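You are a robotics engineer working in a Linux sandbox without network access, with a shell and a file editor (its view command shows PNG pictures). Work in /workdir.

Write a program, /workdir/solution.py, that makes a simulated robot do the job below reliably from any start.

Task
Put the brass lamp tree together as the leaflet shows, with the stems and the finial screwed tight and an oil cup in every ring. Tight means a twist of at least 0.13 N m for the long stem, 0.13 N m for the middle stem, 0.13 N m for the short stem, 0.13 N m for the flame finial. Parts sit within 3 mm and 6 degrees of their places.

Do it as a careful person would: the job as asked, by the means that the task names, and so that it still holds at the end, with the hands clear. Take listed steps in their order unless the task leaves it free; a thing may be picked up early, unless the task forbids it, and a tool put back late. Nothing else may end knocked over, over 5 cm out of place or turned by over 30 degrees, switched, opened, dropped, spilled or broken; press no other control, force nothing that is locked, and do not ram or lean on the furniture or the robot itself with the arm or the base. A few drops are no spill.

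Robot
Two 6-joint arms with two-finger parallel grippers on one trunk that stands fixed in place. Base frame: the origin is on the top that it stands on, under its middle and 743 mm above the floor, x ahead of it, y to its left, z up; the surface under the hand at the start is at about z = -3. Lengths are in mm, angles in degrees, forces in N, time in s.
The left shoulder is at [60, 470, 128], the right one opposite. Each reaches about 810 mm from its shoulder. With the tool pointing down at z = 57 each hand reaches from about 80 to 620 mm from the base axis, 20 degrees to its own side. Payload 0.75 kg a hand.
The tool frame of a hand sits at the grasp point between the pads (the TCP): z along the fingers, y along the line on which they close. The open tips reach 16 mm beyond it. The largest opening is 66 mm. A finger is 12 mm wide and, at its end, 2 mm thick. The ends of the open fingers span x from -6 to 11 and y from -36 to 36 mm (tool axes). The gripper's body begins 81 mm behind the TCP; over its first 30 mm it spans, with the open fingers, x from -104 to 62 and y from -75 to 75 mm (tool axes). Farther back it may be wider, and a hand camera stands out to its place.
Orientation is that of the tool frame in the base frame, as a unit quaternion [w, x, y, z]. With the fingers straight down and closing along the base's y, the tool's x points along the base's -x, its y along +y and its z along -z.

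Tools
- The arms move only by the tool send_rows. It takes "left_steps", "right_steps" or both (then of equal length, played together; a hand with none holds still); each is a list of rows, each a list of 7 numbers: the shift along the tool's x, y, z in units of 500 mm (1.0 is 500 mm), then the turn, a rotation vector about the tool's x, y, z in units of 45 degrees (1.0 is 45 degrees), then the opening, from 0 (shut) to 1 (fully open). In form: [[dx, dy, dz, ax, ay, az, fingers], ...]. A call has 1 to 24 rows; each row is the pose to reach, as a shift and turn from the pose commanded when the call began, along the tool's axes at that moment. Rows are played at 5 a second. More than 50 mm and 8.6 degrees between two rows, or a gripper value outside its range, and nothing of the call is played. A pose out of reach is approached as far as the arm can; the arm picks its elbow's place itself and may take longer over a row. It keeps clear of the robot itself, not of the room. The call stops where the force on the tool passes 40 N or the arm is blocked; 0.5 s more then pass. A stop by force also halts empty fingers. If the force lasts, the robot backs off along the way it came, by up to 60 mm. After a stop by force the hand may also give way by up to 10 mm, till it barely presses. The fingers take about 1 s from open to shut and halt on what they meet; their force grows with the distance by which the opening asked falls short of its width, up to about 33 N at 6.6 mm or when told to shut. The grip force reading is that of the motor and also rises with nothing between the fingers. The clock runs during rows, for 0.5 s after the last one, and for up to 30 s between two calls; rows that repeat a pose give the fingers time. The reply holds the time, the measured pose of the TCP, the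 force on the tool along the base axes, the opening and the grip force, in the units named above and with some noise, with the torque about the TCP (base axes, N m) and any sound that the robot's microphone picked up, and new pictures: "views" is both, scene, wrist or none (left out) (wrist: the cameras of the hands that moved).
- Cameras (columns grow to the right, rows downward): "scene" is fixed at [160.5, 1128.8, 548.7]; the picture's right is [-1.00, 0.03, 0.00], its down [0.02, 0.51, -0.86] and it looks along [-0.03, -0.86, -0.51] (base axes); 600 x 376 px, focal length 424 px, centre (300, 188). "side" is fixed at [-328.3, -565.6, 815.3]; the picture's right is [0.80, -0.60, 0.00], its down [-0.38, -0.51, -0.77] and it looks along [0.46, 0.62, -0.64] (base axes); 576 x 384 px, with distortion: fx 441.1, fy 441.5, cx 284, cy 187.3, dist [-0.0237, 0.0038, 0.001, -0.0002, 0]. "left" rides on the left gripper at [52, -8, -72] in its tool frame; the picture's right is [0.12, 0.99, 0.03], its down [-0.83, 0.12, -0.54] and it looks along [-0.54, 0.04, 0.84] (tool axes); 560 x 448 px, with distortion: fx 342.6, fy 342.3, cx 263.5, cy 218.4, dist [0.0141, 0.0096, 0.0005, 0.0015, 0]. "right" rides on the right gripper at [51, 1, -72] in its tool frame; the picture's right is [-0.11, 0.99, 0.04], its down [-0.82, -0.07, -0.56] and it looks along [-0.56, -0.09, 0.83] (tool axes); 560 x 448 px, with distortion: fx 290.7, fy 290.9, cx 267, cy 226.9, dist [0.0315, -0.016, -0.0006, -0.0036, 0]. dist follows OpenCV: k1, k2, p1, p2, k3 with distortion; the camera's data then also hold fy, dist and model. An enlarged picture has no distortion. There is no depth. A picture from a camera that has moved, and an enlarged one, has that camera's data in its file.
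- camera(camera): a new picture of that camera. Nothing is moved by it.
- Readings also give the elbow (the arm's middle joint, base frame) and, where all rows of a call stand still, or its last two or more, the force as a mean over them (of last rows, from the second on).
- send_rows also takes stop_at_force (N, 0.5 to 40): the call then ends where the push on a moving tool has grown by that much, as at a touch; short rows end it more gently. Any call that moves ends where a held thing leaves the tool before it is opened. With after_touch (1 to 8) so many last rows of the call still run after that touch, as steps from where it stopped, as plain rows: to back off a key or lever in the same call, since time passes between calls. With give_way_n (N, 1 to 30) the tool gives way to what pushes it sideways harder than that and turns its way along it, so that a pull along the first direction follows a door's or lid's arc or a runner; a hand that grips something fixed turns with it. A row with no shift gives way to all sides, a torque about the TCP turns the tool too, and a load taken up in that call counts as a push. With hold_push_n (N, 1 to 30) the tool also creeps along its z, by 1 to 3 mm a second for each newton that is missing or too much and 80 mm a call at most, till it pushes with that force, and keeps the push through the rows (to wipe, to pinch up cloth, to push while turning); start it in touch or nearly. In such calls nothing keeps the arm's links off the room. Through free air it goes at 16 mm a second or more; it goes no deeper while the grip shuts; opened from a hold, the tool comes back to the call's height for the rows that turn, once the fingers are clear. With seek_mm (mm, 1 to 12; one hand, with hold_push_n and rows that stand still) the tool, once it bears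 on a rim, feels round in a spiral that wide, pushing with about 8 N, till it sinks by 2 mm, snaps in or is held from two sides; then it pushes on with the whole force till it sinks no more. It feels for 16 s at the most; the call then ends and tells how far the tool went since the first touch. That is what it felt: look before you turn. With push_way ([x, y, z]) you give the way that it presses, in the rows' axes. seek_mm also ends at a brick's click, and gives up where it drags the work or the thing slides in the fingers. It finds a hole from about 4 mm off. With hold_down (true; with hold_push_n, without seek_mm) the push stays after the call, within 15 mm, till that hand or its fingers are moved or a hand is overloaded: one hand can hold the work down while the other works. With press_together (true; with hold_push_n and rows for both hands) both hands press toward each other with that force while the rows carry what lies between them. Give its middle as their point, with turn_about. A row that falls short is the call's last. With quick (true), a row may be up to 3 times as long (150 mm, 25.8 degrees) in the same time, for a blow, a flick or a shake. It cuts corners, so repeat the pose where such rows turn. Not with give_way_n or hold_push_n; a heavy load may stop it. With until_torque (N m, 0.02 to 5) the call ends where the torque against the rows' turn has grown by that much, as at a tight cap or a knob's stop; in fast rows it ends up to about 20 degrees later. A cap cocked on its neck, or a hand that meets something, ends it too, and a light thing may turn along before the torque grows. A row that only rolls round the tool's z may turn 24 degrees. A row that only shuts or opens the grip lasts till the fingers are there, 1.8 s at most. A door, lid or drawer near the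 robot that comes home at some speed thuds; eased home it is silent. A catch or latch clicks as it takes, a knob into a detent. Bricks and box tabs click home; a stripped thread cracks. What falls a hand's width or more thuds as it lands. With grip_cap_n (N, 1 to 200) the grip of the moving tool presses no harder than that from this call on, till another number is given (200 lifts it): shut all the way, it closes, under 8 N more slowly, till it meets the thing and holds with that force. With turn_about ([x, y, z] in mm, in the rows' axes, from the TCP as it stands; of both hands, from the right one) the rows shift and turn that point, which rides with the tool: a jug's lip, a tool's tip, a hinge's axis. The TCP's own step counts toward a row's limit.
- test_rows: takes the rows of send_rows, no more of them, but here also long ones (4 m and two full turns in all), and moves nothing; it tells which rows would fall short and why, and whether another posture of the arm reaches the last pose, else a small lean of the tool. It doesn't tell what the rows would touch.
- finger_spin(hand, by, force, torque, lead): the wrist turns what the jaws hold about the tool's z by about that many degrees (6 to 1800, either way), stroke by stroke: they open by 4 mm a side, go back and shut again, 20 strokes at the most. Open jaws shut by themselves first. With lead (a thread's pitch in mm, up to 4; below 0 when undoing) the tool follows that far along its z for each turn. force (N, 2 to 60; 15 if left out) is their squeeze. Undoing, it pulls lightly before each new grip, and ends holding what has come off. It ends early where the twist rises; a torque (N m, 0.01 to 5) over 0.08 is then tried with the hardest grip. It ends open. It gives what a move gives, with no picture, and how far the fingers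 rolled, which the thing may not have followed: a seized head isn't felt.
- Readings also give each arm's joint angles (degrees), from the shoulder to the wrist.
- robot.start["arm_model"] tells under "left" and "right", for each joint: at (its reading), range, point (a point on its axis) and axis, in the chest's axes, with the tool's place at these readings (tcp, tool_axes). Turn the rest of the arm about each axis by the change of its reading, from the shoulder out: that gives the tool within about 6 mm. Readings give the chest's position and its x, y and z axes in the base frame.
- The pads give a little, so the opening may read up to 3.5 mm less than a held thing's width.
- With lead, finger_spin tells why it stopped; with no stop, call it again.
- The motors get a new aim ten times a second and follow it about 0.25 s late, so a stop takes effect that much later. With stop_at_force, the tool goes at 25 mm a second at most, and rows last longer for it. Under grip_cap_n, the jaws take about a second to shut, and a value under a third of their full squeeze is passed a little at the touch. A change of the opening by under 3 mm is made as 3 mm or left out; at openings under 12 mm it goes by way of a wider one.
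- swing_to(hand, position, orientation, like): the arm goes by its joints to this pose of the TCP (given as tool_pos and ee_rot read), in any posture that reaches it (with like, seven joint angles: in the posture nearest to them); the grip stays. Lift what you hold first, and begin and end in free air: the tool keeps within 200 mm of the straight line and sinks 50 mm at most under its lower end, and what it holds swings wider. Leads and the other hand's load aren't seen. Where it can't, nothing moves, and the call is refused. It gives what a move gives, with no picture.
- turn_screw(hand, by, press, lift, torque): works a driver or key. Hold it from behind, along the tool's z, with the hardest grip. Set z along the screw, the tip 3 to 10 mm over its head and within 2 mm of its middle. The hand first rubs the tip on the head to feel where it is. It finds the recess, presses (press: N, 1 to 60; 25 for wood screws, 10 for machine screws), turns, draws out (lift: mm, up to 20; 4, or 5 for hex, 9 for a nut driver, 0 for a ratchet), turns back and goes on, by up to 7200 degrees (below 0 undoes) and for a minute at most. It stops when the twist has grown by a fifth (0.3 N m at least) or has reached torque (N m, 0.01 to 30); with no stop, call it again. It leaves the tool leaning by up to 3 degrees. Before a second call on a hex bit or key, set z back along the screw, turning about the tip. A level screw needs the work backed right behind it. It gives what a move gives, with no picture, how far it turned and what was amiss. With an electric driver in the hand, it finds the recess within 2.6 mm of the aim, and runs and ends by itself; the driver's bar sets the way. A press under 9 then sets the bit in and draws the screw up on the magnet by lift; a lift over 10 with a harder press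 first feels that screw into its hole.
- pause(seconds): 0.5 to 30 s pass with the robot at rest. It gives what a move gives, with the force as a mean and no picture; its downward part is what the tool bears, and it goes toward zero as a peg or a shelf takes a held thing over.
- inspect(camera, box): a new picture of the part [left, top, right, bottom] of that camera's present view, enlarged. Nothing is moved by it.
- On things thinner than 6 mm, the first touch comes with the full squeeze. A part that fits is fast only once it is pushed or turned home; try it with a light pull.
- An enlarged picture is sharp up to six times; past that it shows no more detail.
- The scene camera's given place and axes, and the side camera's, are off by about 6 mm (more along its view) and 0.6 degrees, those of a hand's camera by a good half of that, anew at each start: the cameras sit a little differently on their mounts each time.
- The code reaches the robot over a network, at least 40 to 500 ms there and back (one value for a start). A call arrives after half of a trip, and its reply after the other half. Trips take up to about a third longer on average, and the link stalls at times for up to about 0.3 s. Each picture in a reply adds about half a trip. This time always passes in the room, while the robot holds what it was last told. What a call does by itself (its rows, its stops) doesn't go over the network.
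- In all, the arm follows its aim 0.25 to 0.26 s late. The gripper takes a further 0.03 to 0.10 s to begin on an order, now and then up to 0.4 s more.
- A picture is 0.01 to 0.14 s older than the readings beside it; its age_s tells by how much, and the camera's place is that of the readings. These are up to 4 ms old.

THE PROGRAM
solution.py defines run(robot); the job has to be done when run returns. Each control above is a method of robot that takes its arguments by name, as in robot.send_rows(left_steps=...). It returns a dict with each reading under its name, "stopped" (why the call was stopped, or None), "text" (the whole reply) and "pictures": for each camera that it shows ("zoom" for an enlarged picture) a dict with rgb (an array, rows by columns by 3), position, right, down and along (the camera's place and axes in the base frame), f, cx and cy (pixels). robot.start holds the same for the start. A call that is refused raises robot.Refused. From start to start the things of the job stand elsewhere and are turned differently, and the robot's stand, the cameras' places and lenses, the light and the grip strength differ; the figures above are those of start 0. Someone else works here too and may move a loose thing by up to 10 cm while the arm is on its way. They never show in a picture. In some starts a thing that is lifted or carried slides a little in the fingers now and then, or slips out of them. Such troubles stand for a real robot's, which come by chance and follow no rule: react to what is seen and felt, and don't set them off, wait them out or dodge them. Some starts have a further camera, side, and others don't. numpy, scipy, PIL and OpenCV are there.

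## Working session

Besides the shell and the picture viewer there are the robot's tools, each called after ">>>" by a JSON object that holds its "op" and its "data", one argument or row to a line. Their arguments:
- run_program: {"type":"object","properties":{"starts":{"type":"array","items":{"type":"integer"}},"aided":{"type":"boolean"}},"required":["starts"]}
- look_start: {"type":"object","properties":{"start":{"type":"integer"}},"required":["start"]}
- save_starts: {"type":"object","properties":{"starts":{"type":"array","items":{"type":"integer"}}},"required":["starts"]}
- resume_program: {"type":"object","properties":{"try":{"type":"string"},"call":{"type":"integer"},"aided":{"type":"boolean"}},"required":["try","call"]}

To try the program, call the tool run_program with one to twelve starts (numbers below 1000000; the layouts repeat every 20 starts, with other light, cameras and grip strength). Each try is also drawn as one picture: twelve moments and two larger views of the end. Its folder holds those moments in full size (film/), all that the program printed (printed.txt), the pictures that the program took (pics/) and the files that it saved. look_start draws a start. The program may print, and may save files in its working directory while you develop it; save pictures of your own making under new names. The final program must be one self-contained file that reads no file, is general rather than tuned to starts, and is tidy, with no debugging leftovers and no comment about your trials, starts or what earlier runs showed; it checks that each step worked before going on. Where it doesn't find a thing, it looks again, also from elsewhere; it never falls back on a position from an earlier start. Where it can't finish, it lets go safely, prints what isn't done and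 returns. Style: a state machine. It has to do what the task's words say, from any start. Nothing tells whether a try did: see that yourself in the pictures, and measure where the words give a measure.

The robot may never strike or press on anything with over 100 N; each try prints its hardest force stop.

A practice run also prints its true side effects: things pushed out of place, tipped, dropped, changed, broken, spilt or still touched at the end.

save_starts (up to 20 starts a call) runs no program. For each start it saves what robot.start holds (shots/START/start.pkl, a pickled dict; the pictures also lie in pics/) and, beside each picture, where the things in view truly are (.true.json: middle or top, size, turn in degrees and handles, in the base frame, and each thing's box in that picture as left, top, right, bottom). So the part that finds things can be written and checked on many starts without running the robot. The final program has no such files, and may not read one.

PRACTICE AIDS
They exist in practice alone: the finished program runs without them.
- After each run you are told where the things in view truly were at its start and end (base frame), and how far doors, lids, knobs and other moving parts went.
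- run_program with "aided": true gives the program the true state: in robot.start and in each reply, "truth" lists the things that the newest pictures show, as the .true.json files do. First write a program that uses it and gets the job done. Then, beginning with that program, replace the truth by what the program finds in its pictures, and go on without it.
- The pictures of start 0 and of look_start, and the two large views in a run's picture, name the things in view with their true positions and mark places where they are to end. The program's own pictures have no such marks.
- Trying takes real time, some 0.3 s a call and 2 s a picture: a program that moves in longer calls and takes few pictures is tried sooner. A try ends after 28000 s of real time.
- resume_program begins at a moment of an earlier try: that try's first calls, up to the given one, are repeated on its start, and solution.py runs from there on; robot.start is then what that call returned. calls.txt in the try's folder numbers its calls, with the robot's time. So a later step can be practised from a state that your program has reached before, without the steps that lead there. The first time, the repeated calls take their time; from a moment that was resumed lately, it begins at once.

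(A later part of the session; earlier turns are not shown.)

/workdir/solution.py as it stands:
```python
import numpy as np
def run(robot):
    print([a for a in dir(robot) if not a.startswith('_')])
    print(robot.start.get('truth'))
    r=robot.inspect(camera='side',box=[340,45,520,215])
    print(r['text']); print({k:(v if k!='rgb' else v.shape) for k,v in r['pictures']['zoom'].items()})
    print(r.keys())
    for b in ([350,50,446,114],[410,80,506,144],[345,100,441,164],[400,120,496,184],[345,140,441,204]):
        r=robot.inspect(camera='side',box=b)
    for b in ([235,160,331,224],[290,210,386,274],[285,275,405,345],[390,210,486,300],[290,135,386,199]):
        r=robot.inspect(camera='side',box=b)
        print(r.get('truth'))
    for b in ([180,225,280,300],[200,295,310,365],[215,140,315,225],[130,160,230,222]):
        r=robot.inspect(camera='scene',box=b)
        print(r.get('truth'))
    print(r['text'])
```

View /tmp/a.png

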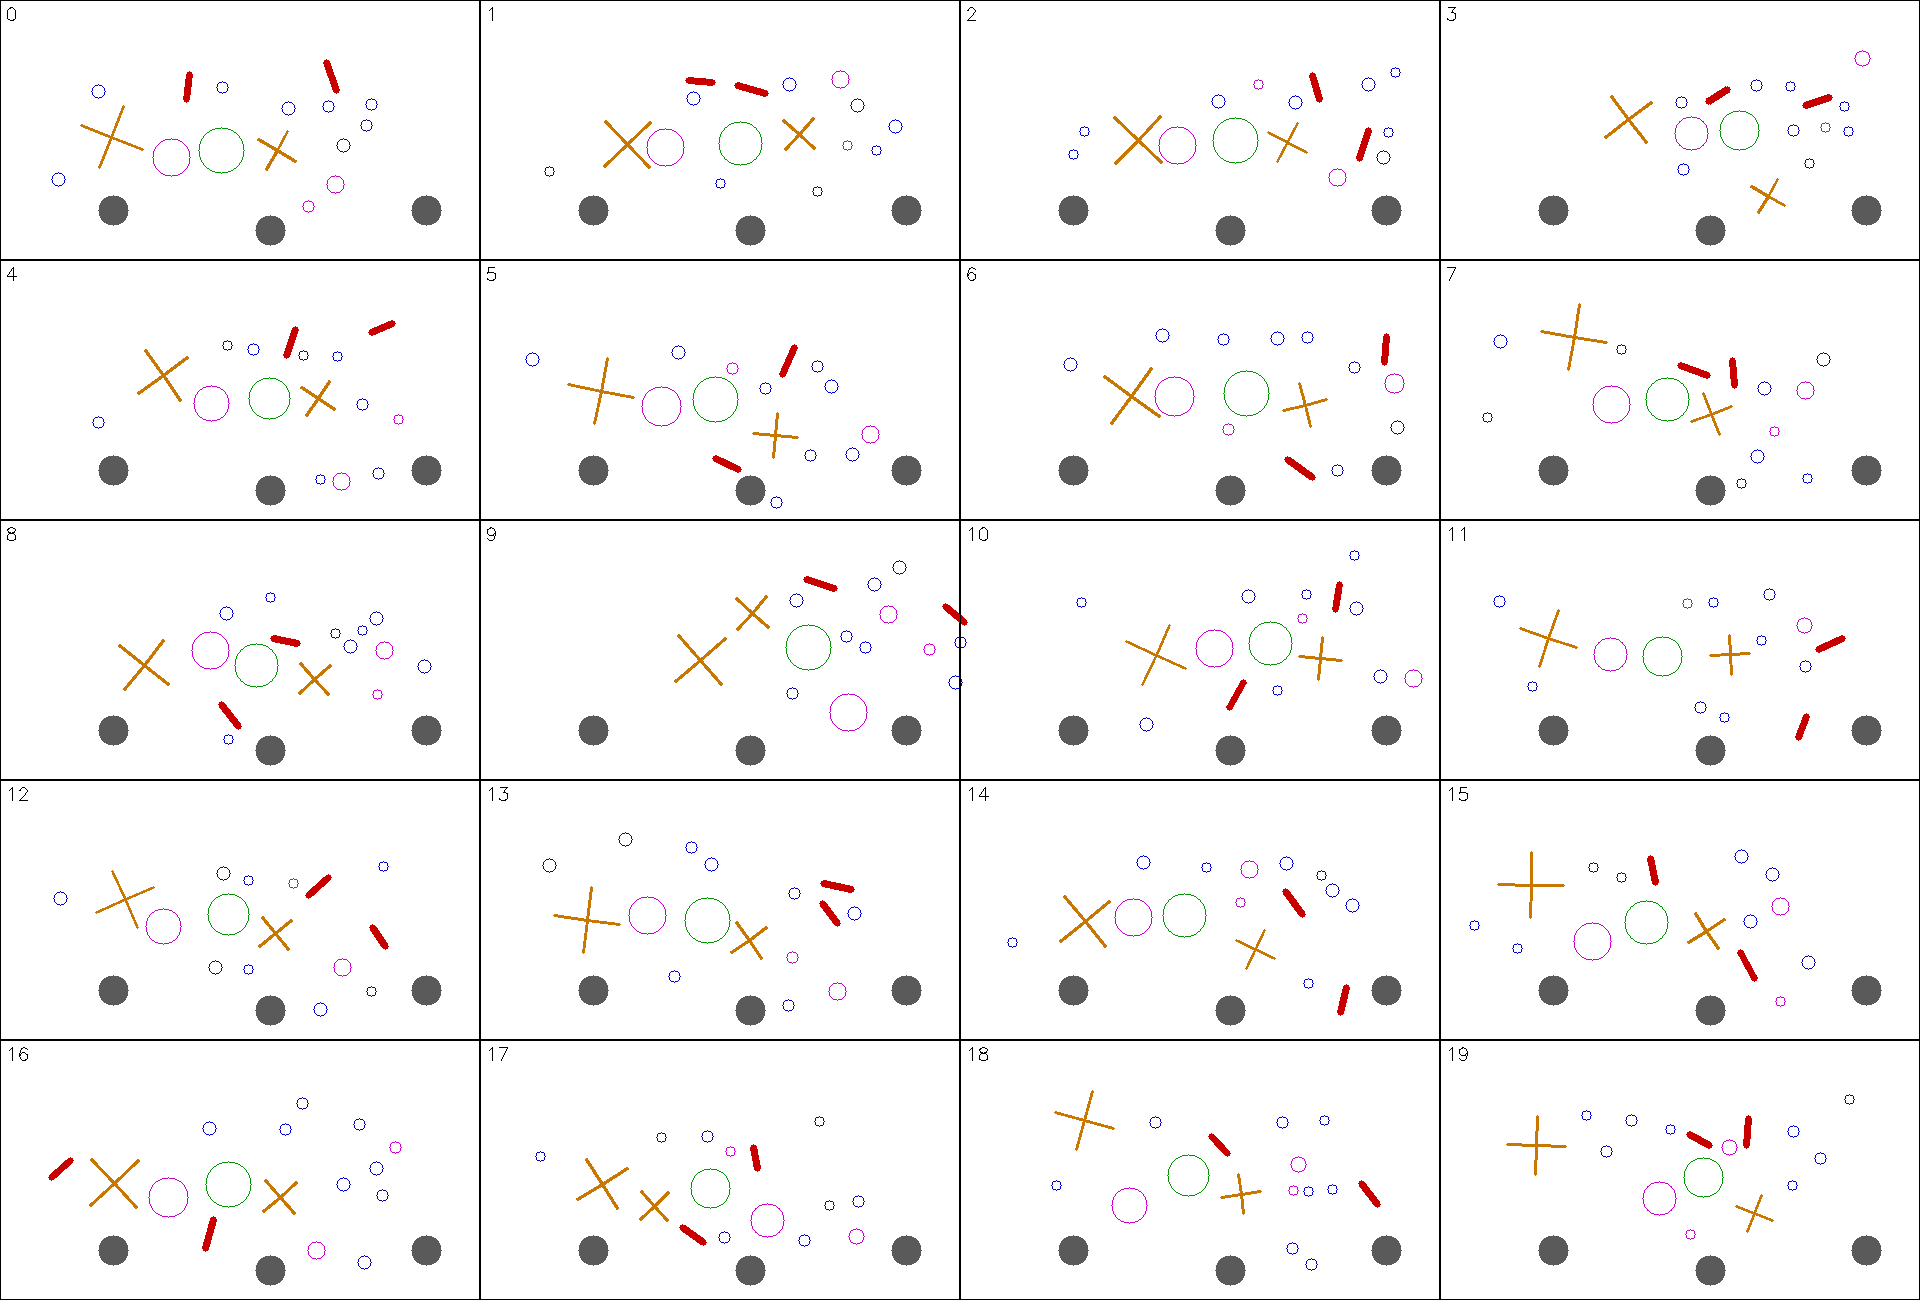

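```bash
mkdir -p /workdir/dev && cd /workdir && cat > dev/kin0.py <<'E'
import numpy as np, pickle, time
from scipy.spatial.transform import Rotation as Rot
SIGN={'left':-1.0,'right':1.0}
def rx(a):
    c,s=np.cos(np.radians(a)),np.sin(np.radians(a)); return np.array([[1,0,0],[0,c,-s],[0,s,c]])
def ry(a):
    c,s=np.cos(np.radians(a)),np.sin(np.radians(a)); return np.array([[c,0,s],[0,1,0],[-s,0,c]])
def rz(a):
    c,s=np.cos(np.radians(a)),np.sin(np.radians(a)); return np.array([[c,-s,0],[s,c,0],[0,0,1]])
def quat2R(q): return Rot.from_quat([q[1],q[2],q[3],q[0]]).as_matrix()
def R2quat(R):
    x,y,z,w=Rot.from_matrix(R).as_quat(); return [float(w),float(x),float(y),float(z)]
DOWN=np.diag([-1.,1,-1])
def qof(hand,a):
    s=SIGN[hand]; return np.array([s*a[0],a[1],a[3],s*a[4],a[5],s*a[6]])
def fk(hand,q):
    p=np.array([60.,-470*SIGN[hand],128.2])
    R=rz(q[0])@ry(q[1]); p=p+R@[60,0,300]
    R=R@ry(q[2]-90); p=p+R@[300,0,0]
    R=R@rx(q[3])@ry(q[4])@rx(q[5]); p=p+R@[199.8,0,0]
    return p,R@ry(90)
def tool(yaw=0,pitch=0,roll=0):
    return rz(yaw)@ry(-pitch)@DOWN@rz(roll)
class Log:
    def __init__(s,robot):
        s.r=robot; s.start=robot.start; s.Refused=robot.Refused; s.log=[('start',{},robot.start)]; s.last=robot.start
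    def __getattr__(s,n):
        def f(**k):
            try: r=getattr(s.r,n)(**k)
            except s.Refused as e:
                print('REFUSED',n,e); raise
            s.log.append((n,k,r))
            if 'left_tool_pos' in r or 'right_tool_pos' in r: s.last={**s.last,**r}
            return r
        return f
    def save(s): pickle.dump(s.log,open('log.pkl','wb'))
class Arm0:
    def __init__(s,robot,hand):
        s.r=robot; s.h=hand; s.g=1.0
        s.p,s.R=s.meas()
    def meas(s): return np.array(s.r.last[s.h+'_tool_pos']),quat2R(s.r.last[s.h+'_ee_rot'])
    def swing(s,p,R):
        r=s.r.swing_to(hand=s.h,position=[float(v) for v in p],orientation=R2quat(R)); s.p,s.R=np.array(p,float),R; return r
    def rows(s,p,R,g=None,step=40,astep=8,hold=0):
        d=s.R.T@(np.array(p)-s.p); w=Rot.from_matrix(s.R.T@R).as_rotvec(degrees=True)
        n=int(max(1,np.ceil(np.linalg.norm(d)/step),np.ceil(np.linalg.norm(w)/astep)))
        if g is not None: s.g=g
        return [[float(v) for v in (*(d*min(k/n,1)/500),*(w*min(k/n,1)/45),s.g)] for k in range(1,n+1+hold)]
    def go(s,p,R=None,g=None,step=40,astep=8,hold=0,**k):
        R=s.R if R is None else R
        while True:
            rows=s.rows(p,R,g,step,astep,hold)
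            if len(rows)<=24: break
            rows=rows[:20]
            s.r.send_rows(**{s.h+'_steps':rows})
            s.p,s.R=s.p+s.R@np.array(rows[-1][:3])*500,s.R@Rot.from_rotvec(np.array(rows[-1][3:6])*45,degrees=True).as_matrix()
        r=s.r.send_rows(**{s.h+'_steps':rows},**k)
        s.p,s.R=np.array(p,float),R
        r['cmd']=(s.h,s.p,s.R)
        return r
    def rep(s,tag=''):
        p,R=s.meas(); L=s.r.last
        print(tag,s.h,'t',L['clock'],'cmd',s.p.round(1),'err',(p-s.p).round(1),Rot.from_matrix(R@s.R.T).as_rotvec(degrees=True).round(2),'F',L[s.h+'_contact_force'],'T',L[s.h+'_wrist_torque'],'w',L[s.h+'_grip_width'],L[s.h+'_grip_force'],L['stopped'])
E
cat > dev/e1.py <<'E'
def run(robot):
    robot=Log(robot)
    try: main(robot)
    finally: robot.save()
def main(robot):
    rng=np.random.default_rng(0)
    print(robot.test_rows(left_steps=[[0,0,0,0,0,0,1]])['text'])
    print(robot.test_rows(left_steps=[[-1,0,0,0,0,0,1]])['text'])
    for hand in ('left','right'):
        a=Arm0(robot,hand); sg=-SIGN[hand]
        r=a.swing([330,sg*400,240],tool()); print(r['text']); a.rep()
        for k in range(22):
            while True:
                p=np.array([rng.uniform(180,380),sg*rng.uniform(0,520) if hand=='left' else rng.uniform(-330,30),rng.uniform(130,260)])
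                if np.hypot(p[0]-60,p[1]-sg*470)<480 and np.hypot(p[0]-60,p[1]-sg*470)>200: break
            az=np.degrees(np.arctan2(p[1]-sg*470,p[0]-60))
            R=tool(az+rng.uniform(-70,70),rng.uniform(-25,10),0)
            r=a.go(p,R,hold=1,views='wrist'); a.rep()
        print(r['text'])
        p=np.array([260,sg*150,150.]); R=tool(-sg*55)
        a.go(p,R); a.rep('base')
        robot.pause(seconds=2); a.rep('pause')
        for ax in range(3):
            for d in [1]*6+[-1]*8:
                p=p.copy(); p[ax]+=d
                a.go(p); a.rep('small')
        for g in (0.7,0.4,0.2,0):
            a.go(p,g=g,hold=2,views='wrist'); a.rep()
        a.go([330,sg*400,240],tool(),g=1); a.rep('back')
E
cat dev/kin0.py dev/e1.py > solution.py; python3 -c "
import sys; sys.path.insert(0,'dev')
from kin0 import *
for s in range(4):
  d=pickle.load(open(f'shots/{s}/start.pkl','rb'))
  for h in SIGN:
    p,R=fk(h,qof(h,d['arm_model'][h]['at']))
    print((p-d[h+'_tool_pos']).round(2),Rot.from_matrix(R@quat2R(d[h+'_ee_rot']).T).as_rotvec(degrees=True).round(2),d['chest position'],d['arm_model'][h]['point'][1])
"
```

```text
[ 0.36 -0.25  0.19] [-0.09  0.06 -0.08] [-0.1, 0.0, 128.2] [60.0, 470.0, 0.0]
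[ 0.51 -0.16  0.2 ] [-0.06  0.07  0.03] [-0.1, 0.0, 128.2] [60.0, -470.0, 0.0]
[ 0.17 -0.47  0.01] [-0.06  0.02  0.02] [-0.0, 0.1, 127.9] [60.0, 470.0, 0.0]
[0.1  0.5  0.04] [0.06 0.01 0.06] [-0.0, 0.1, 127.9] [60.0, -470.0, 0.0]
[ 0.3  -0.6  -0.01] [-0.06  0.08  0.03] [-0.1, -0.0, 128.0] [60.0, 470.0, 0.0]
[0.09 0.2  0.01] [-0.02  0.1   0.01] [-0.1, -0.0, 128.0] [60.0, -470.0, 0.0]
[0.41 0.11 0.15] [ 0.02  0.1  -0.04] [-0.1, 0.2, 128.1] [60.0, 470.0, 0.0]
[0.48 0.11 0.15] [ 0.07 -0.03  0.01] [-0.1, 0.2, 128.1] [60.0, -470.0, 0.0]
```

>>> {"op": "run_program", "data": {
  "starts": [0,5,12]
}}

```text
start 0: the program ran to its end; ended at 260 s after 146 calls; force stops 0; side effects: none; picture: runs/003_start0/film.png
truly, at the start (base frame, mm): lamp foot middle [239.0, 145.0, 35.0], turned -100.0 degrees; drip dish middle [218.0, 295.0, 5.0], turned -81.0 degrees; lamp collar middle [70.0, -115.0, 5.0], turned 73.0 degrees; large lamp cross middle [278.0, 475.0, 3.0], turned -111.0 degrees; large oil cup middle [152.0, 635.0, 11.0], turned 38.0 degrees; large oil cup middle [253.0, -220.0, 11.0], turned -114.0 degrees; large oil cup middle [416.0, 515.0, 11.0], turned -126.0 degrees; large oil cup middle [366.0, -55.0, 11.0], turned -13.0 degrees; small lamp cross middle [238.0, -21.0, 3.0], turned -30.0 degrees; small oil cup middle [377.0, -304.0, 11.0], turned -123.0 degrees; small oil cup middle [427.0, 142.0, 11.0], turned 165.0 degrees; small oil cup middle [372.0, -176.0, 11.0], turned 172.0 degrees; small oil cup middle [315.0, -289.0, 11.0], turned -38.0 degrees; crown dish middle [137.0, -196.0, 3.0], turned 41.0 degrees; long stem middle [460.0, -185.0, 14.0], turned -160.0 degrees; middle stem middle [429.0, 246.0, 12.0], turned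 171.0 degrees
truly, at the end (base frame, mm): lamp foot middle [239.0, 145.0, 35.0], turned -100.0 degrees; drip dish middle [218.0, 295.0, 5.0], turned -81.0 degrees; lamp collar middle [70.0, -115.0, 5.0], turned 73.0 degrees; large lamp cross middle [278.0, 475.0, 3.0], turned -111.0 degrees; large oil cup middle [152.0, 635.0, 11.0], turned 38.0 degrees; large oil cup middle [253.0, -220.0, 11.0], turned -114.0 degrees; large oil cup middle [416.0, 515.0, 11.0], turned -126.0 degrees; large oil cup middle [366.0, -55.0, 11.0], turned -13.0 degrees; small lamp cross middle [238.0, -21.0, 3.0], turned -30.0 degrees; small oil cup middle [377.0, -304.0, 11.0], turned -123.0 degrees; small oil cup middle [427.0, 142.0, 11.0], turned 165.0 degrees; small oil cup middle [372.0, -176.0, 11.0], turned 172.0 degrees; small oil cup middle [315.0, -289.0, 11.0], turned -38.0 degrees; crown dish middle [137.0, -196.0, 3.0], turned 41.0 degrees; long stem middle [460.0, -185.0, 14.0], turned -160.0 degrees; middle stem middle [429.0, 246.0, 12.0], turned 171.0 degrees
.3   1.    0.03] F [3.2, 8.7, -1.0] T [0.13, -0.03, -0.12] w 66.0 0.1 None
small right t 238.7 cmd [ 258. -152.  153.] err [ -2.2  -0.5 -12. ] [-1.61  1.1   0.03] F [1.7, 4.4, -2.3] T [0.13, -0.04, -0.16] w 66.0 0.0 None
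small right t 239.7 cmd [ 258. -152.  154.] err [ -2.9  -1.4 -12.9] [-1.66  1.2   0.03] F [0.9, 4.4, -4.0] T [0.12, -0.03, -0.14] w 66.0 0.0 None
small right t 240.8 cmd [ 258. -152.  155.] err [ -3.4  -1.5 -12.9] [-1.66  1.2   0.03] F [0.4, 4.8, -4.1] T [0.13, -0.01, -0.1] w 66.0 0.0 None
small right t 241.9 cmd [ 258. -152.  156.] err [ -3.3  -2.6 -13.7] [-1.87  1.35  0.03] F [-1.4, 1.6, -6.0] T [0.14, -0.03, -0.16] w 66.0 0.1 None
small right t 243.0 cmd [ 258. -152.  155.] err [ -3.3  -2.6 -12.7] [-2.02  1.4   0.03] F [-0.1, 1.5, -4.0] T [-0.05, 0.11, -0.1] w 66.0 0.1 None
small right t 244.1 cmd [ 258. -152.  154.] err [ -3.   -2.1 -11.8] [-1.81  1.25  0.03] F [0.5, 2.3, -3.0] T [-0.06, 0.11, -0.12] w 66.0 0.1 None
small right t 245.2 cmd [ 258. -152.  153.] err [ -2.5  -1.6 -11. ] [-1.66  1.2   0.03] F [1.1, 4.1, -1.3] T [-0.06, 0.11, -0.09] w 66.0 0.0 None
small right t 246.3 cmd [ 258. -152.  152.] err [ -2.2  -1.1 -10. ] [-1.45  1.05  0.03] F [1.2, 4.4, -0.8] T [-0.07, 0.1, -0.08] w 66.0 0.1 None
small right t 247.4 cmd [ 258. -152.  151.] err [-1.6 -0.5 -8.8] [-1.2   1.06  0.03] F [3.9, 6.4, 0.4] T [-0.04, 0.12, -0.14] w 66.0 0.2 None
small right t 248.4 cmd [ 258. -152.  150.] err [-1.3  0.  -7.8] [-1.09  0.85  0.03] F [3.4, 5.6, 1.1] T [-0.06, 0.12, -0.05] w 66.0 0.0 None
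small right t 249.5 cmd [ 258. -152.  149.] err [-1.3  0.1 -7.4] [-1.09  0.85  0.03] F [4.7, 7.0, 2.4] T [-0.07, 0.11, -0.14] w 66.0 0.1 None
small right t 250.6 cmd [ 258. -152.  148.] err [-1.3  0.4 -6.9] [-0.94  0.8   0.03] F [3.0, 6.3, 2.7] T [-0.09, 0.1, -0.12] w 66.0 0.0 None
 right t 252.3 cmd [ 258. -152.  148.] err [-1.3  0.4 -6.9] [-0.94  0.8   0.03] F [1.2, 5.3, 2.0] T [0.01, -0.06, -0.1] w 45.9 0.1 None
 right t 254.2 cmd [ 258. -152.  148.] err [-1.3  0.4 -6.9] [-0.94  0.8   0.03] F [2.3, 4.1, 1.5] T [0.01, -0.04, -0.1] w 26.1 0.0 None
 right t 256.0 cmd [ 258. -152.  148.] err [-1.3  0.4 -6.9] [-0.94  0.81  0.18] F [1.7, 4.6, 0.5] T [0.03, -0.06, -0.09] w 12.9 0.1 None
 right t 257.9 cmd [ 258. -152.  148.] err [-1.3  0.4 -6.9] [-0.94  0.81  0.18] F [2.4, 4.6, 0.5] T [-0.01, -0.04, -0.1] w 0.0 25.9 None
back right t 260.3 cmd [ 330. -400.  240.] err [ -1.2   0.3 -10.1] [-0.46  1.83  0.57] F [0.1, -0.5, -5.6] T [0.12, -0.08, 0.11] w 66.0 0.0 None

start 5: the program ran to its end; ended at 237 s after 146 calls; force stops 1, the hardest at 44 N; side effects: none; picture: runs/003_start5/film.png
truly, at the start (base frame, mm): lamp foot middle [272.0, 103.0, 37.0], turned -103.0 degrees; drip dish middle [252.0, 267.0, 6.0], turned -171.0 degrees; lamp collar middle [365.0, 54.0, 6.0], turned -11.0 degrees; large lamp cross middle [297.0, 447.0, 4.0], turned -12.0 degrees; large oil cup middle [310.0, -243.0, 12.0], turned -4.0 degrees; large oil cup middle [391.0, 652.0, 12.0], turned 80.0 degrees; large oil cup middle [106.0, -307.0, 12.0], turned -3.0 degrees; large oil cup middle [414.0, 214.0, 12.0], turned -10.0 degrees; small lamp cross middle [163.0, -77.0, 4.0], turned -96.0 degrees; small oil cup middle [304.0, -46.0, 12.0], turned 73.0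 degrees; small oil cup middle [372.0, -201.0, 12.0], turned 103.0 degrees; small oil cup middle [-36.0, -79.0, 12.0], turned -48.0 degrees; small oil cup middle [105.0, -181.0, 12.0], turned -34.0 degrees; crown dish middle [167.0, -361.0, 4.0], turned -177.0 degrees; long stem middle [387.0, -115.0, 15.0], turned -25.0 degrees; middle stem middle [79.0, 68.0, 13.0], turned -116.0 degrees
truly, at the end (base frame, mm): lamp foot middle [272.0, 103.0, 37.0], turned -103.0 degrees; drip dish middle [252.0, 267.0, 6.0], turned -169.0 degrees; lamp collar middle [365.0, 54.0, 6.0], turned -11.0 degrees; large lamp cross middle [297.0, 447.0, 4.0], turned -12.0 degrees; large oil cup middle [310.0, -243.0, 12.0], turned -4.0 degrees; large oil cup middle [391.0, 652.0, 12.0], turned 80.0 degrees; large oil cup middle [106.0, -307.0, 12.0], turned -3.0 degrees; large oil cup middle [414.0, 214.0, 12.0], turned -10.0 degrees; small lamp cross middle [163.0, -77.0, 4.0], turned -96.0 degrees; small oil cup middle [304.0, -46.0, 12.0], turned 73.0 degrees; small oil cup middle [372.0, -201.0, 12.0], turned 103.0 degrees; small oil cup middle [-36.0, -79.0, 12.0], turned -48.0 degrees; small oil cup middle [105.0, -181.0, 12.0], turned -34.0 degrees; crown dish middle [167.0, -361.0, 4.0], turned -177.0 degrees; long stem middle [387.0, -115.0, 15.0], turned -25.0 degrees; middle stem middle [79.0, 68.0, 13.0], turned -116.0 degrees
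[-1.29  0.75  0.03] F [2.2, 7.4, -1.6] T [0.1, 0.0, -0.13] w 65.9 0.0 None
small right t 217.2 cmd [ 258. -152.  153.] err [ -1.8  -0.2 -11. ] [-1.35  0.85  0.03] F [3.1, 7.1, -0.7] T [0.13, -0.02, -0.04] w 65.9 0.0 None
small right t 218.2 cmd [ 258. -152.  154.] err [ -1.9  -0.4 -11.5] [-1.35  0.85  0.03] F [2.8, 6.9, -1.2] T [0.12, -0.01, -0.13] w 65.9 0.0 None
small right t 219.1 cmd [ 258. -152.  155.] err [ -2.   -0.9 -11.7] [-1.4   0.95  0.03] F [2.4, 4.8, -2.4] T [0.1, -0.06, -0.1] w 65.9 0.0 None
small right t 220.1 cmd [ 258. -152.  156.] err [ -2.3  -1.3 -12.6] [-1.5   0.9   0.03] F [-0.3, 2.5, -3.8] T [0.08, -0.08, -0.07] w 65.9 0.1 None
small right t 221.0 cmd [ 258. -152.  155.] err [ -2.3  -1.3 -11.6] [-1.5   0.9   0.03] F [0.9, 3.0, -3.8] T [0.12, -0.04, -0.11] w 65.9 0.0 None
small right t 222.0 cmd [ 258. -152.  154.] err [ -2.2  -1.2 -10.6] [-1.5   0.9   0.03] F [2.1, 5.7, -1.9] T [-0.06, 0.04, -0.08] w 65.9 0.1 None
small right t 223.0 cmd [ 258. -152.  153.] err [-1.9 -0.7 -9.6] [-1.35  0.85  0.03] F [2.7, 5.4, 0.3] T [-0.04, 0.08, -0.11] w 65.9 0.1 None
small right t 223.9 cmd [ 258. -152.  152.] err [-1.9 -0.5 -8.6] [-1.29  0.75  0.03] F [1.5, 4.9, 0.5] T [-0.08, 0.06, -0.11] w 65.9 0.1 None
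small right t 224.9 cmd [ 258. -152.  151.] err [-1.6  0.  -7.6] [-1.14  0.7   0.03] F [2.7, 6.2, 1.4] T [-0.09, 0.04, -0.12] w 65.9 0.1 None
small right t 225.9 cmd [ 258. -152.  150.] err [-1.3  1.  -6.7] [-1.09  0.6   0.03] F [2.6, 5.4, 2.1] T [-0.08, 0.09, -0.11] w 65.9 0.1 None
small right t 226.8 cmd [ 258. -152.  149.] err [-1.6  0.5 -6.7] [-0.93  0.55  0.03] F [2.9, 7.3, 1.6] T [-0.07, 0.06, -0.14] w 65.9 0.0 None
small right t 227.8 cmd [ 258. -152.  148.] err [-1.4  0.5 -6.7] [-0.88  0.45  0.03] F [3.1, 5.9, 2.9] T [-0.06, 0.05, -0.11] w 65.9 0.0 None
 right t 229.6 cmd [ 258. -152.  148.] err [-1.6 -0.5 -6.8] [-1.24  0.65  0.03] F [-0.1, 1.7, -0.1] T [0.14, 0.02, -0.07] w 45.9 0.1 None
 right t 231.4 cmd [ 258. -152.  148.] err [-1.3 -0.6 -6.8] [-1.13  0.44  0.03] F [0.4, 2.1, 1.0] T [-0.04, 0.07, -0.08] w 25.9 0.0 None
 right t 233.1 cmd [ 258. -152.  148.] err [-1.6 -0.6 -6.7] [-1.03  0.5   0.03] F [-1.1, 0.9, -0.3] T [0.06, -0.13, -0.1] w 12.9 0.1 None
 right t 234.8 cmd [ 258. -152.  148.] err [-1.8 -0.6 -6.7] [-1.19  0.54  0.18] F [-0.6, 0.4, -1.2] T [0.05, -0.09, -0.08] w 0.0 21.0 None
back right t 237.1 cmd [ 330. -400.  240.] err [ -0.5  -1.9 -11.3] [-0.57  1.83  0.57] F [-0.6, 0.2, -5.2] T [-0.04, -0.07, 0.01] w 65.5 0.1 None

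start 12: the program ran to its end; ended at 213 s after 146 calls; force stops 0; side effects: none; picture: runs/003_start12/film.png
truly, at the start (base frame, mm): lamp foot middle [288.0, 124.0, 33.0], turned -99.0 degrees; drip dish middle [252.0, 321.0, 5.0], turned -93.0 degrees; lamp collar middle [381.0, -70.0, 5.0], turned -138.0 degrees; large lamp cross middle [331.0, 435.0, 3.0], turned -66.0 degrees; large oil cup middle [127.0, 163.0, 10.0], turned 98.0 degrees; large oil cup middle [335.0, 630.0, 10.0], turned 158.0 degrees; large oil cup middle [409.0, 139.0, 10.0], turned 79.0 degrees; large oil cup middle [2.0, -152.0, 10.0], turned 0.0 degrees; small lamp cross middle [229.0, -16.0, 3.0], turned -51.0 degrees; small oil cup middle [431.0, -340.0, 10.0], turned 84.0 degrees; small oil cup middle [390.0, 66.0, 10.0], turned -10.0 degrees; small oil cup middle [122.0, 65.0, 10.0], turned -25.0 degrees; small oil cup middle [57.0, -304.0, 10.0], turned 5.0 degrees; crown dish middle [127.0, -218.0, 3.0], turned 121.0 degrees; long stem middle [371.0, -146.0, 13.0], turned -47.0 degrees; middle stem middle [219.0, -327.0, 12.0], turned 33.0 degrees
truly, at the end (base frame, mm): lamp foot middle [288.0, 124.0, 33.0], turned -99.0 degrees; drip dish middle [252.0, 321.0, 5.0], turned -93.0 degrees; lamp collar middle [381.0, -70.0, 5.0], turned -138.0 degrees; large lamp cross middle [331.0, 435.0, 3.0], turned -66.0 degrees; large oil cup middle [127.0, 163.0, 10.0], turned 98.0 degrees; large oil cup middle [335.0, 630.0, 10.0], turned 158.0 degrees; large oil cup middle [409.0, 139.0, 10.0], turned 79.0 degrees; large oil cup middle [2.0, -152.0, 10.0], turned 0.0 degrees; small lamp cross middle [229.0, -16.0, 3.0], turned -51.0 degrees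; small oil cup middle [431.0, -340.0, 10.0], turned 84.0 degrees; small oil cup middle [390.0, 66.0, 10.0], turned -10.0 degrees; small oil cup middle [122.0, 65.0, 10.0], turned -25.0 degrees; small oil cup middle [57.0, -304.0, 10.0], turned 5.0 degrees; crown dish middle [127.0, -218.0, 3.0], turned 121.0 degrees; long stem middle [371.0, -146.0, 13.0], turned -47.0 degrees; middle stem middle [219.0, -327.0, 12.0], turned 33.0 degrees
 ] [-1.19  0.8   0.18] F [4.8, 9.4, -0.2] T [0.09, -0.02, -0.1] w 66.0 0.1 None
small right t 196.3 cmd [ 258. -152.  153.] err [ -1.8  -0.1 -11.5] [-1.4   0.95  0.18] F [3.3, 6.2, -1.8] T [0.11, -0.03, -0.02] w 66.0 0.0 None
small right t 197.1 cmd [ 258. -152.  154.] err [ -2.   -0.4 -12.3] [-1.45  1.05  0.18] F [2.4, 6.0, -1.8] T [0.1, -0.02, -0.06] w 66.0 0.2 None
small right t 197.9 cmd [ 258. -152.  155.] err [ -2.4  -0.8 -12.5] [-1.45  1.05  0.18] F [2.6, 6.4, -2.8] T [0.06, -0.04, -0.09] w 66.0 0.1 None
small right t 198.7 cmd [ 258. -152.  156.] err [ -2.6  -1.2 -13.4] [-1.66  1.2   0.18] F [0.8, 3.2, -3.3] T [0.08, -0.04, -0.06] w 66.0 0.1 None
small right t 199.5 cmd [ 258. -152.  155.] err [ -2.6  -1.2 -12.4] [-1.66  1.2   0.18] F [0.1, 3.8, -3.6] T [0.14, -0.04, -0.06] w 66.0 0.0 None
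small right t 200.3 cmd [ 258. -152.  154.] err [ -2.4  -0.9 -11.1] [-1.45  1.05  0.18] F [3.7, 6.6, -0.4] T [-0.08, 0.06, -0.03] w 66.0 0.1 None
small right t 201.1 cmd [ 258. -152.  153.] err [ -2.1  -0.4 -10.2] [-1.4   0.95  0.18] F [3.1, 4.4, -0.5] T [-0.05, 0.11, -0.06] w 66.0 0.0 None
small right t 201.9 cmd [ 258. -152.  152.] err [-2.1 -0.4 -9.2] [-1.25  0.9   0.18] F [1.7, 4.7, -0.5] T [-0.08, 0.08, -0.09] w 66.0 0.0 None
small right t 202.7 cmd [ 258. -152.  151.] err [-1.7 -0.2 -8.2] [-1.19  0.8   0.18] F [1.7, 5.9, -0.9] T [-0.08, 0.09, -0.07] w 66.0 0.1 None
small right t 203.5 cmd [ 258. -152.  150.] err [-1.3  0.5 -7.4] [-1.04  0.75  0.18] F [4.3, 8.2, 1.6] T [-0.11, 0.05, -0.08] w 66.0 0.0 None
small right t 204.3 cmd [ 258. -152.  149.] err [-0.9  0.7 -6.6] [-0.98  0.65  0.18] F [2.6, 7.3, 1.9] T [-0.06, 0.07, -0.1] w 66.0 0.1 None
small right t 205.1 cmd [ 258. -152.  148.] err [-1.3  0.2 -7.2] [-0.98  0.65  0.18] F [3.0, 7.1, 1.2] T [-0.11, 0.1, -0.1] w 66.0 0.0 None
 right t 206.5 cmd [ 258. -152.  148.] err [-1.1 -0.2 -7.4] [-0.98  0.65  0.44] F [2.1, 7.9, 1.9] T [-0.04, -0.08, -0.1] w 46.0 0.1 None
 right t 207.9 cmd [ 258. -152.  148.] err [-1.1 -0.2 -7.4] [-0.98  0.65  0.44] F [3.4, 5.3, 1.9] T [-0.03, -0.09, 0.09] w 26.0 0.1 None
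 right t 209.4 cmd [ 258. -152.  148.] err [-1.1 -0.2 -7.4] [-0.98  0.65  0.44] F [2.9, 6.3, 1.1] T [-0.01, -0.05, 0.14] w 13.0 0.1 None
 right t 210.8 cmd [ 258. -152.  148.] err [-1.1 -0.2 -7.4] [-0.98  0.65  0.44] F [3.2, 5.5, 2.2] T [0.0, -0.09, 0.09] w 0.0 19.5 None
back right t 212.9 cmd [ 330. -400.  240.] err [ -0.8   1.3 -11.3] [-0.57  1.83  0.69] F [0.8, 0.1, -5.7] T [-0.03, -0.08, 0.0] w 66.0 0.0 None
```

```bash
cd /workdir && ls runs/003_start0 && head -130 runs/003_start0/printed.txt | cut -c1-200; grep -n -v "None$" runs/003_start5/printed.txt | grep cmd | cut -c1-400
```

```text
calls.txt
film
film.png
log.pkl
pics
printed.txt
solution.py
every row is in reach
left hand would fall short: row 1 (row 1: the arm is stretched; short by 292.0 mm and 0.0 degrees; no clear posture reaches the last pose from here)
clock: 1.9
left_tool_pos: [331.4, 399.9, 235.5]
left_ee_rot: [-0.01, -0.001, 1.0, 0.003]
left_contact_force: [7.6, -1.9, 5.2]
left_wrist_torque: [-0.05, 0.08, -0.02]
left_grip_width: 66.0
left_grip_force: 0.1
left_joint angles: [14.5, -14.1, 0.0, 103.8, 0.0, 91.6, 14.6]
left_elbow: [44.9, 474.1, 434.0]
right_tool_pos: [394.2, -469.2, 201.6]
right_ee_rot: [-0.01, -0.003, 1.0, 0.001]
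right_contact_force: [-3.2, 0.8, -1.0]
right_wrist_torque: [0.0, -0.11, -0.01]
right_grip_width: 66.0
right_grip_force: 0.0
right_joint angles: [0.1, -3.7, 0.0, 99.4, 0.0, 85.5, -0.3]
right_elbow: [100.1, -470.0, 431.0]
chest position: [-0.1, 0.0, 128.2]
chest axes: [[1.0, 0.0, 0.0], [0.0, 1.0, 0.0], [0.0, 0.0, 1.0]]
 left t 1.9 cmd [330. 400. 240.] err [ 1.4 -0.1 -4.5] [0.34 1.15 0.11] F [7.6, -1.9, 5.2] T [-0.05, 0.08, -0.02] w 66.0 0.1 None
 left t 6.2 cmd [307.4 140.3 135.3] err [-2.5  5.6 -8.4] [1.41 0.78 0.66] F [-6.7, 7.8, -1.3] T [0.1, 0.02, 0.09] w 66.0 0.0 None
 left t 10.1 cmd [362.6 315.5 224.8] err [ -3.2  -0.6 -12.7] [ 1.06  1.7  -0.25] F [-1.7, 0.5, -5.2] T [-0.09, -0.05, -0.09] w 66.0 0.1 None
 left t 12.4 cmd [352.6 281.6 169. ] err [-1.7  2.7 -6.2] [0.69 1.16 0.63] F [-8.8, 6.5, -3.6] T [-0.08, -0.14, 0.12] w 66.0 0.0 None
 left t 15.5 cmd [303.1 199.5 259.6] err [  0.8   1.9 -14.1] [ 1.58  1.94 -0.17] F [-0.1, 0.7, -5.8] T [-0.02, 0.08, -0.11] w 66.0 0.0 None
 left t 19.1 cmd [310.1 358.  180.6] err [-0.5 -1.5 -3.9] [ 0.46  0.91 -0.09] F [8.2, -4.3, 2.3] T [0.0, 0.12, 0.08] w 66.0 0.1 None
 left t 22.4 cmd [285.1 161.3 193.2] err [-0.6  5.3 -7.5] [0.98 0.7  0.13] F [-4.2, 9.3, -3.8] T [-0.1, 0.04, -0.11] w 66.0 0.0 None
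 left t 24.6 cmd [251.6 297.2 171.8] err [ 0.6 -1.4 -5.5] [0.78 0.49 0.11] F [6.4, -6.5, 1.8] T [-0.03, -0.08, 0.12] w 66.0 0.2 None
 left t 28.1 cmd [337.4 124.5 243.9] err [ 0.5  1.3 -8.5] [1.08 0.71 0.32] F [-7.6, 13.3, -7.1] T [-0.1, -0.02, 0.07] w 66.0 0.1 None
 left t 30.4 cmd [210.1 234.2 233.5] err [ 2.5 -1.7 -6.4] [ 1.12  0.61 -0.  ] F [4.6, -9.3, 3.0] T [0.03, -0.02, -0.07] w 66.0 0.0 None
 left t 32.8 cmd [260.9 103.2 141.8] err [-2.8  3.9 -7.9] [ 1.18  0.68 -0.69] F [-6.7, 12.1, -2.9] T [0.09, 0.01, -0.11] w 66.0 0.1 None
 left t 34.6 cmd [314.4 103.7 252.5] err [-10.3   0.8 -23.4] [0.15 0.1  3.07] F [-9.9, 16.0, -7.6] T [-0.12, -0.04, 0.06] w 66.0 0.0 None
 left t 39.5 cmd [305.8 482.1 187.2] err [-28.2  -2.4 -25.4] [-0.6   0.29  2.38] F [7.4, 0.7, 3.6] T [0.04, 0.08, -0.1] w 66.0 0.0 None
 left t 41.7 cmd [265.  322.5 259.4] err [-21.2   0.1 -26. ] [-0.26  0.32  3.49] F [-4.9, 4.4, -6.2] T [0.0, -0.13, -0.02] w 66.0 0.1 None
 left t 43.8 cmd [331.5 258.7 198.8] err [-18.1   4.2 -23.7] [-0.15  0.66  3.88] F [-7.3, 5.8, -3.1] T [0.02, 0.11, 0.05] w 66.0 0.0 None
 left t 47.1 cmd [326.9 369.8 251.2] err [-21.4  -0.7 -24.4] [-0.42  0.27  3.13] F [6.3, -2.9, 4.4] T [0.02, -0.12, 0.1] w 66.0 0.1 None
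 left t 51.8 cmd [365.5 503.3 131.9] err [-29.7  -0.6 -23. ] [-1.11 -0.26  2.62] F [1.0, -1.0, 4.7] T [-0.05, 0.11, -0.04] w 66.0 0.0 None
 left t 55.6 cmd [358.  427.6 192.4] err [-29.7   3.4 -27.3] [-0.8   0.58  3.44] F [-7.3, 1.4, -5.1] T [0.05, -0.1, 0.09] w 66.0 0.1 None
 left t 58.5 cmd [364.7 138.4 200.1] err [-11.2   5.9 -24. ] [-0.    0.71  3.24] F [-7.4, 8.4, -4.5] T [-0.13, -0.05, -0.07] w 66.0 0.1 None
 left t 61.0 cmd [331.6 266.6 250.8] err [-15.8  -0.7 -25.3] [-0.15  0.42  3.5 ] F [7.2, -6.7, 3.4] T [0.04, -0.13, 0.1] w 66.0 0.1 None
 left t 64.8 cmd [193.3 179.  185.9] err [ -9.3  -6.2 -19.4] [-0.55 -0.39  3.14] F [1.6, 0.2, 3.5] T [0.09, 0.01, -0.11] w 66.0 0.2 None
 left t 68.6 cmd [231.8 125.7 245.5] err [ -7.9  -2.4 -23.9] [ 0.32 -0.3   3.82] F [-4.0, 12.0, -6.2] T [-0.1, 0.01, 0.1] w 66.0 0.0 None
 left t 72.6 cmd [237.7 304.8 202. ] err [-18.4  -5.3 -23.5] [-0.44 -0.23  2.45] F [4.9, -5.3, 3.9] T [0.12, 0.01, -0.12] w 66.0 0.0 None
clock: 72.6
left_tool_pos: [219.3, 299.5, 178.5]
left_ee_rot: [-0.045, -0.025, 0.999, -0.005]
left_contact_force: [4.9, -5.3, 3.9]
left_wrist_torque: [0.12, 0.01, -0.12]
left_grip_width: 66.0
left_grip_force: 0.0
left_joint angles: [43.5, -20.8, 0.0, 120.9, 4.1, 83.3, 45.8]
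left_elbow: [23.1, 505.2, 429.9]
right_tool_pos: [394.3, -469.2, 201.7]
right_ee_rot: [-0.01, -0.003, 1.0, 0.001]
right_contact_force: [-3.0, -0.2, -1.7]
right_wrist_torque: [0.01, -0.08, 0.0]
right_grip_width: 66.0
right_grip_force: 0.0
right_joint angles: [0.1, -3.7, 0.0, 99.4, 0.0, 85.5, -0.3]
right_elbow: [100.1, -470.0, 431.0]
left joints allow a turn about the tool's z of: [220.0, -120.0]
chest position: [-0.1, 0.0, 128.2]
chest axes: [[1.0, 0.0, 0.0], [0.0, 1.0, 0.0], [0.0, 0.0, 1.0]]
base left t 75.3 cmd [260. 150. 150.] err [-11.7   2.3 -24.5] [0.26 0.25 4.07] F [-5.4, 7.6, -1.8] T [0.08, 0.08, 0.1] w 66.0 0.0 None
pause left t 78.1 cmd [260. 150. 150.] err [-11.3   1.9 -24.5] [0.31 0.1  4.07] F [-4.4, 8.3, -1.5] T [0.06, 0.08, 0.09] w 66.0 0.2 None
small left t 79.2 cmd [261. 150. 150.] err [-12.    1.3 -24. ] [0.15 0.05 3.92] F [-5.5, 9.2, -2.1] T [-0.1, 0.03, 0.15] w 66.0 0.0 None
small left t 80.3 cmd [262. 150. 150.] err [-12.8   0.9 -24.5] [0.15 0.05 3.92] F [-4.8, 8.5, -2.2] T [-0.04, 0.05, 0.13] w 66.0 0.1 None
small left t 81.4 cmd [263. 150. 150.] err [-13.3   0.3 -24. ] [0.31 0.1  3.41] F [-5.0, 8.2, -3.1] T [-0.04, -0.05, 0.08] w 66.0 0.0 None
small left t 82.4 cmd [264. 150. 150.] err [-13.7   0.  -24.7] [0.36 0.2  3.05] F [-5.8, 7.1, -1.9] T [0.0, -0.07, 0.08] w 66.0 0.0 None
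small left t 83.5 cmd [265. 150. 150.] err [-14.3  -0.2 -24.2] [0.36 0.2  3.05] F [-5.8, 8.5, -2.1] T [-0.05, -0.1, 0.08] w 66.0 0.0 None
small left t 84.6 cmd [266. 150. 150.] err [-13.7  -0.5 -23.7] [0.36 0.2  3.05] F [-5.2, 8.0, -2.9] T [0.02, -0.1, 0.07] w 66.0 0.1 None
small left t 85.6 cmd [265. 150. 150.] err [-12.6  -0.5 -23.9] [0.36 0.2  3.05] F [-6.0, 7.4, -2.4] T [0.06, -0.09, 0.03] w 66.0 0.0 None
small left t 86.7 cmd [264. 150. 150.] err [-11.6  -0.5 -23.9] [0.36 0.2  3.05] F [-4.8, 5.9, -0.5] T [0.09, -0.04, 0.02] w 66.0 0.0 None
small left t 87.8 cmd [263. 150. 150.] err [-10.6  -0.5 -23.9] [0.36 0.2  3.05] F [-2.0, 3.6, -0.5] T [0.11, -0.02, -0.04] w 66.0 0.0 None
small left t 89.0 cmd [262. 150. 150.] err [ -9.6  -0.5 -23.9] [0.36 0.2  3.05] F [-1.0, 1.5, -1.0] T [0.14, 0.04, -0.09] w 66.0 0.0 None
small left t 90.0 cmd [261. 150. 150.] err [ -8.5  -0.6 -23.9] [0.36 0.2  3.2 ] F [-0.6, 1.0, 0.0] T [0.12, 0.03, -0.11] w 66.0 0.1 None
small left t 91.1 cmd [260. 150. 150.] err [ -8.   -1.  -23.9] [0.31 0.1  3.3 ] F [1.4, 0.1, 0.9] T [0.15, -0.01, -0.08] w 66.0 0.1 None
small left t 92.2 cmd [259. 150. 150.] err [ -7.7  -1.5 -24.2] [0.31 0.1  3.3 ] F [1.2, -0.4, -0.2] T [0.11, 0.0, -0.13] w 66.0 0.0 None
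small left t 93.3 cmd [258. 150. 150.] err [ -7.3  -2.3 -24.2] [0.31 0.1  3.3 ] F [3.8, -5.9, 1.2] T [0.11, 0.02, -0.09] w 66.0 0.1 None
small left t 94.4 cmd [258. 151. 150.] err [ -7.6  -3.3 -24.4] [0.31 0.1  3.3 ] F [4.7, -6.6, 1.9] T [0.14, 0.04, -0.12] w 66.0 0.0 None
small left t 95.5 cmd [258. 152. 150.] err [ -8.2  -3.7 -25.1] [0.36 0.2  3.3 ] F [4.2, -9.1, 1.0] T [0.08, -0.03, -0.04] w 66.0 0.0 None
small left t 96.6 cmd [258. 153. 150.] err [ -9.   -3.4 -26.5] [0.52 0.25 3.3 ] F [6.4, -9.9, 0.7] T [0.1, 0.0, 0.01] w 66.0 0.0 None
small left t 97.6 cmd [258. 154. 150.] err [ -9.   -4.3 -26.5] [0.52 0.25 3.3 ] F [5.5, -10.2, 0.5] T [0.13, -0.01, 0.01] w 66.0 0.1 None
small left t 98.7 cmd [258. 155. 150.] err [ -9.6  -3.9 -26.5] [0.52 0.25 3.3 ] F [5.1, -9.8, 1.1] T [0.12, 0.06, -0.02] w 66.0 0.1 None
small left t 99.8 cmd [258. 156. 150.] err [-10.3  -3.9 -26.3] [0.52 0.25 3.3 ] F [5.7, -10.2, -0.4] T [0.14, 0.02, 0.07] w 66.0 0.1 None
small left t 100.9 cmd [258. 155. 150.] err [-10.3  -2.9 -26.3] [0.52 0.25 3.3 ] F [3.3, -4.2, 0.2] T [0.01, -0.04, 0.06] w 66.0 0.1 None
small left t 102.0 cmd [258. 154. 150.] err [-10.3  -1.9 -26.3] [0.52 0.25 3.3 ] F [1.1, -1.8, -0.7] T [-0.01, -0.09, -0.01] w 66.0 0.0 None
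small left t 103.0 cmd [258. 153. 150.] err [-10.3  -0.9 -26.2] [0.52 0.25 3.3 ] F [-0.3, 1.2, -2.3] T [-0.04, -0.07, -0.04] w 66.0 0.1 None
small left t 104.1 cmd [258. 152. 150.] err [-10.4   0.3 -26.2] [0.52 0.25 3.3 ] F [-2.4, 4.6, -2.8] T [-0.07, -0.09, -0.06] w 66.0 0.0 None
small left t 105.2 cmd [258. 151. 150.] err [-10.3   1.1 -25.5] [0.52 0.25 3.3 ] F [-3.9, 6.8, -2.8] T [-0.06, -0.1, -0.04] w 66.0 0.0 None
small left t 106.3 cmd [258. 150. 150.] err [-10.2   1.2 -24.7] [0.46 0.15 3.3 ] F [-3.5, 8.5, -3.3] T [-0.06, -0.08, -0.12] w 66.0 0.0 None
small left t 107.4 cmd [258. 149. 150.] err [-10.3   1.6 -23.9] [0.36 0.2  3.3 ] F [-4.4, 8.7, -2.5] T [-0.03, -0.12, -0.11] w 66.0 0.1 None
small left t 108.4 cmd [258. 148. 150.] err [ -9.6   1.5 -24.3] [0.36 0.2  3.3 ] F [-3.8, 9.5, -2.8] T [-0.02, -0.09, -0.1] w 66.0 0.0 None
small left t 109.5 cmd [258. 148. 151.] err [ -9.6   1.6 -25.1] [0.52 0.25 3.3 ] F [-3.9, 8.7, -3.1] T [-0.06, -0.08, -0.15] w 66.0 0.0 None
small left t 110.6 cmd [258. 148. 152.] err [ -9.6   1.3 -25.6] [0.52 0.25 3.3 ] F [-2.8, 8.2, -4.2] T [-0.02, -0.1, -0.1] w 66.0 0.0 None
small left t 111.7 cmd [258. 148. 153.] err [ -9.6   1.5 -25.9] [0.52 0.25 3.3 ] F [-2.5, 7.6, -3.2] T [-0.05, -0.06, -0.1] w 66.0 0.1 None
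small left t 112.7 cmd [258. 148. 154.] err [ -9.6   1.2 -25.7] [0.52 0.25 3.3 ] F [-2.8, 7.7, -3.5] T [-0.05, -0.09, -0.08] w 66.0 0.1 None
small left t 113.8 cmd [258. 148. 155.] err [ -9.2   1.1 -25.7] [0.52 0.25 3.3 ] F [-2.5, 7.4, -3.2] T [-0.06, -0.04, -0.1] w 66.0 0.0 None
small left t 114.8 cmd [258. 148. 156.] err [ -9.2   1.1 -26.7] [0.52 0.25 3.3 ] F [-3.4, 7.9, -3.7] T [-0.06, -0.11, -0.1] w 66.0 0.0 None
small left t 116.0 cmd [258. 148. 155.] err [ -9.2   1.1 -25.7] [0.52 0.25 3.3 ] F [-2.5, 6.5, -4.0] T [-0.07, -0.09, -0.1] w 66.0 0.0 None
small left t 117.0 cmd [258. 148. 154.] err [ -9.1   1.  -24.7] [0.52 0.25 3.3 ] F [-2.7, 6.4, -2.1] T [0.11, 0.0, -0.1] w 66.0 0.0 None
small left t 118.1 cmd [258. 148. 153.] err [ -9.6  -0.2 -23.7] [0.36 0.2  3.3 ] F [-1.5, 4.6, -0.7] T [0.1, 0.03, -0.13] w 66.0 0.0 None
small left t 119.2 cmd [258. 148. 152.] err [ -9.3  -0.6 -22.7] [ 0.26 -0.    3.3 ] F [-1.6, 4.9, -0.1] T [0.09, -0.01, -0.07] w 66.0 0.0 None
small left t 120.2 cmd [258. 148. 151.] err [ -8.8  -1.1 -21.9] [0.  0.  3.3] F [-1.2, 3.4, 1.3] T [0.11, 0.0, -0.11] w 66.0 0.1 None
small left t 121.5 cmd [258. 148. 150.] err [ -8.5  -1.5 -21.1] [-0.05 -0.1   3.3 ] F [-1.0, 3.4, 1.4] T [0.16, 0.0, -0.14] w 66.0 0.0 None
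small left t 122.5 cmd [258. 148. 149.] err [ -8.3  -2.1 -20. ] [-0.21 -0.15  3.3 ] F [0.5, 0.2, 2.8] T [0.09, -0.01, -0.05] w 66.0 0.0 None
small left t 123.6 cmd [258. 148. 148.] err [ -8.1  -2.8 -19.8] [-0.21 -0.15  3.3 ] F [0.7, 0.3, 3.6] T [0.09, 0.0, -0.1] w 66.0 0.0 None
 left t 125.3 cmd [258. 148. 148.] err [ -7.9  -3.  -19.8] [-0.31 -0.35  3.41] F [2.1, -1.4, 3.5] T [0.04, 0.09, -0.07] w 45.9 0.0 None
 left t 127.3 cmd [258. 148. 148.] err [ -8.4  -3.1 -20.2] [-0.21 -0.15  3.41] F [-0.2, 0.8, 2.2] T [-0.05, -0.07, -0.05] w 26.1 0.0 None
 left t 129.3 cmd [258. 148. 148.] err [ -8.1  -3.3 -20.2] [-0.26 -0.25  3.56] F [2.0, -2.0, 3.9] T [0.08, 0.07, -0.07] w 12.9 0.0 None
 left t 131.1 cmd [258. 148. 148.] err [ -8.5  -3.2 -20.5] [-0.21 -0.15  3.41] F [0.1, 1.4, 1.4] T [-0.04, -0.09, 0.08] w 0.0 25.5 None
back left t 133.6 cmd [330. 400. 240.] err [-26.9   0.1 -30. ] [-0.11  1.26  2.98] F [-1.2, -0.3, -5.3] T [-0.06, -0.1, 0.06] w 66.0 0.0 None
clock: 134.9
left_tool_pos: [303.0, 400.2, 210.3]
left_ee_rot: [-0.011, -0.026, 1.0, -0.001]
left_contact_force: [-0.4, -0.5, -7.0]
left_wrist_torque: [-0.04, -0.1, 0.01]
left_grip_width: 66.0
left_grip_force: 0.1
left_joint angles: [15.7, -19.2, 0.0, 113.2, 0.5, 87.2, 18.6]
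left_elbow: [19.0, 481.9, 431.0]
right_tool_pos: [332.6, -400.6, 234.9]
right_ee_rot: [-0.008, 0.0, 1.0, -0.002]
right_contact_force: [8.7, 0.7, 3.4]
right_wrist_torque: [0.06, -0.1, 0.12]
right_grip_width: 66.0
right_grip_force: 0.0
right_joint angles: [14.3, -14.1, 0.0, 103.9, 0.0, 91.1, 14.2]
right_elbow: [45.0, -474.0, 434.0]
66:base left t 66.8 cmd [260. 150. 150.] err [-357.7  -82.9 -127.7] [-9.4  -0.63 35.98] F [-0.8, -4.6, 2.0] T [0.05, 0.03, -0.13] w 65.9 0.1 stopped in row 7 (left hand): the force on the tool passed its limit at 44 N (the readings are from after the stop); the commanded pose is now the measured one
```

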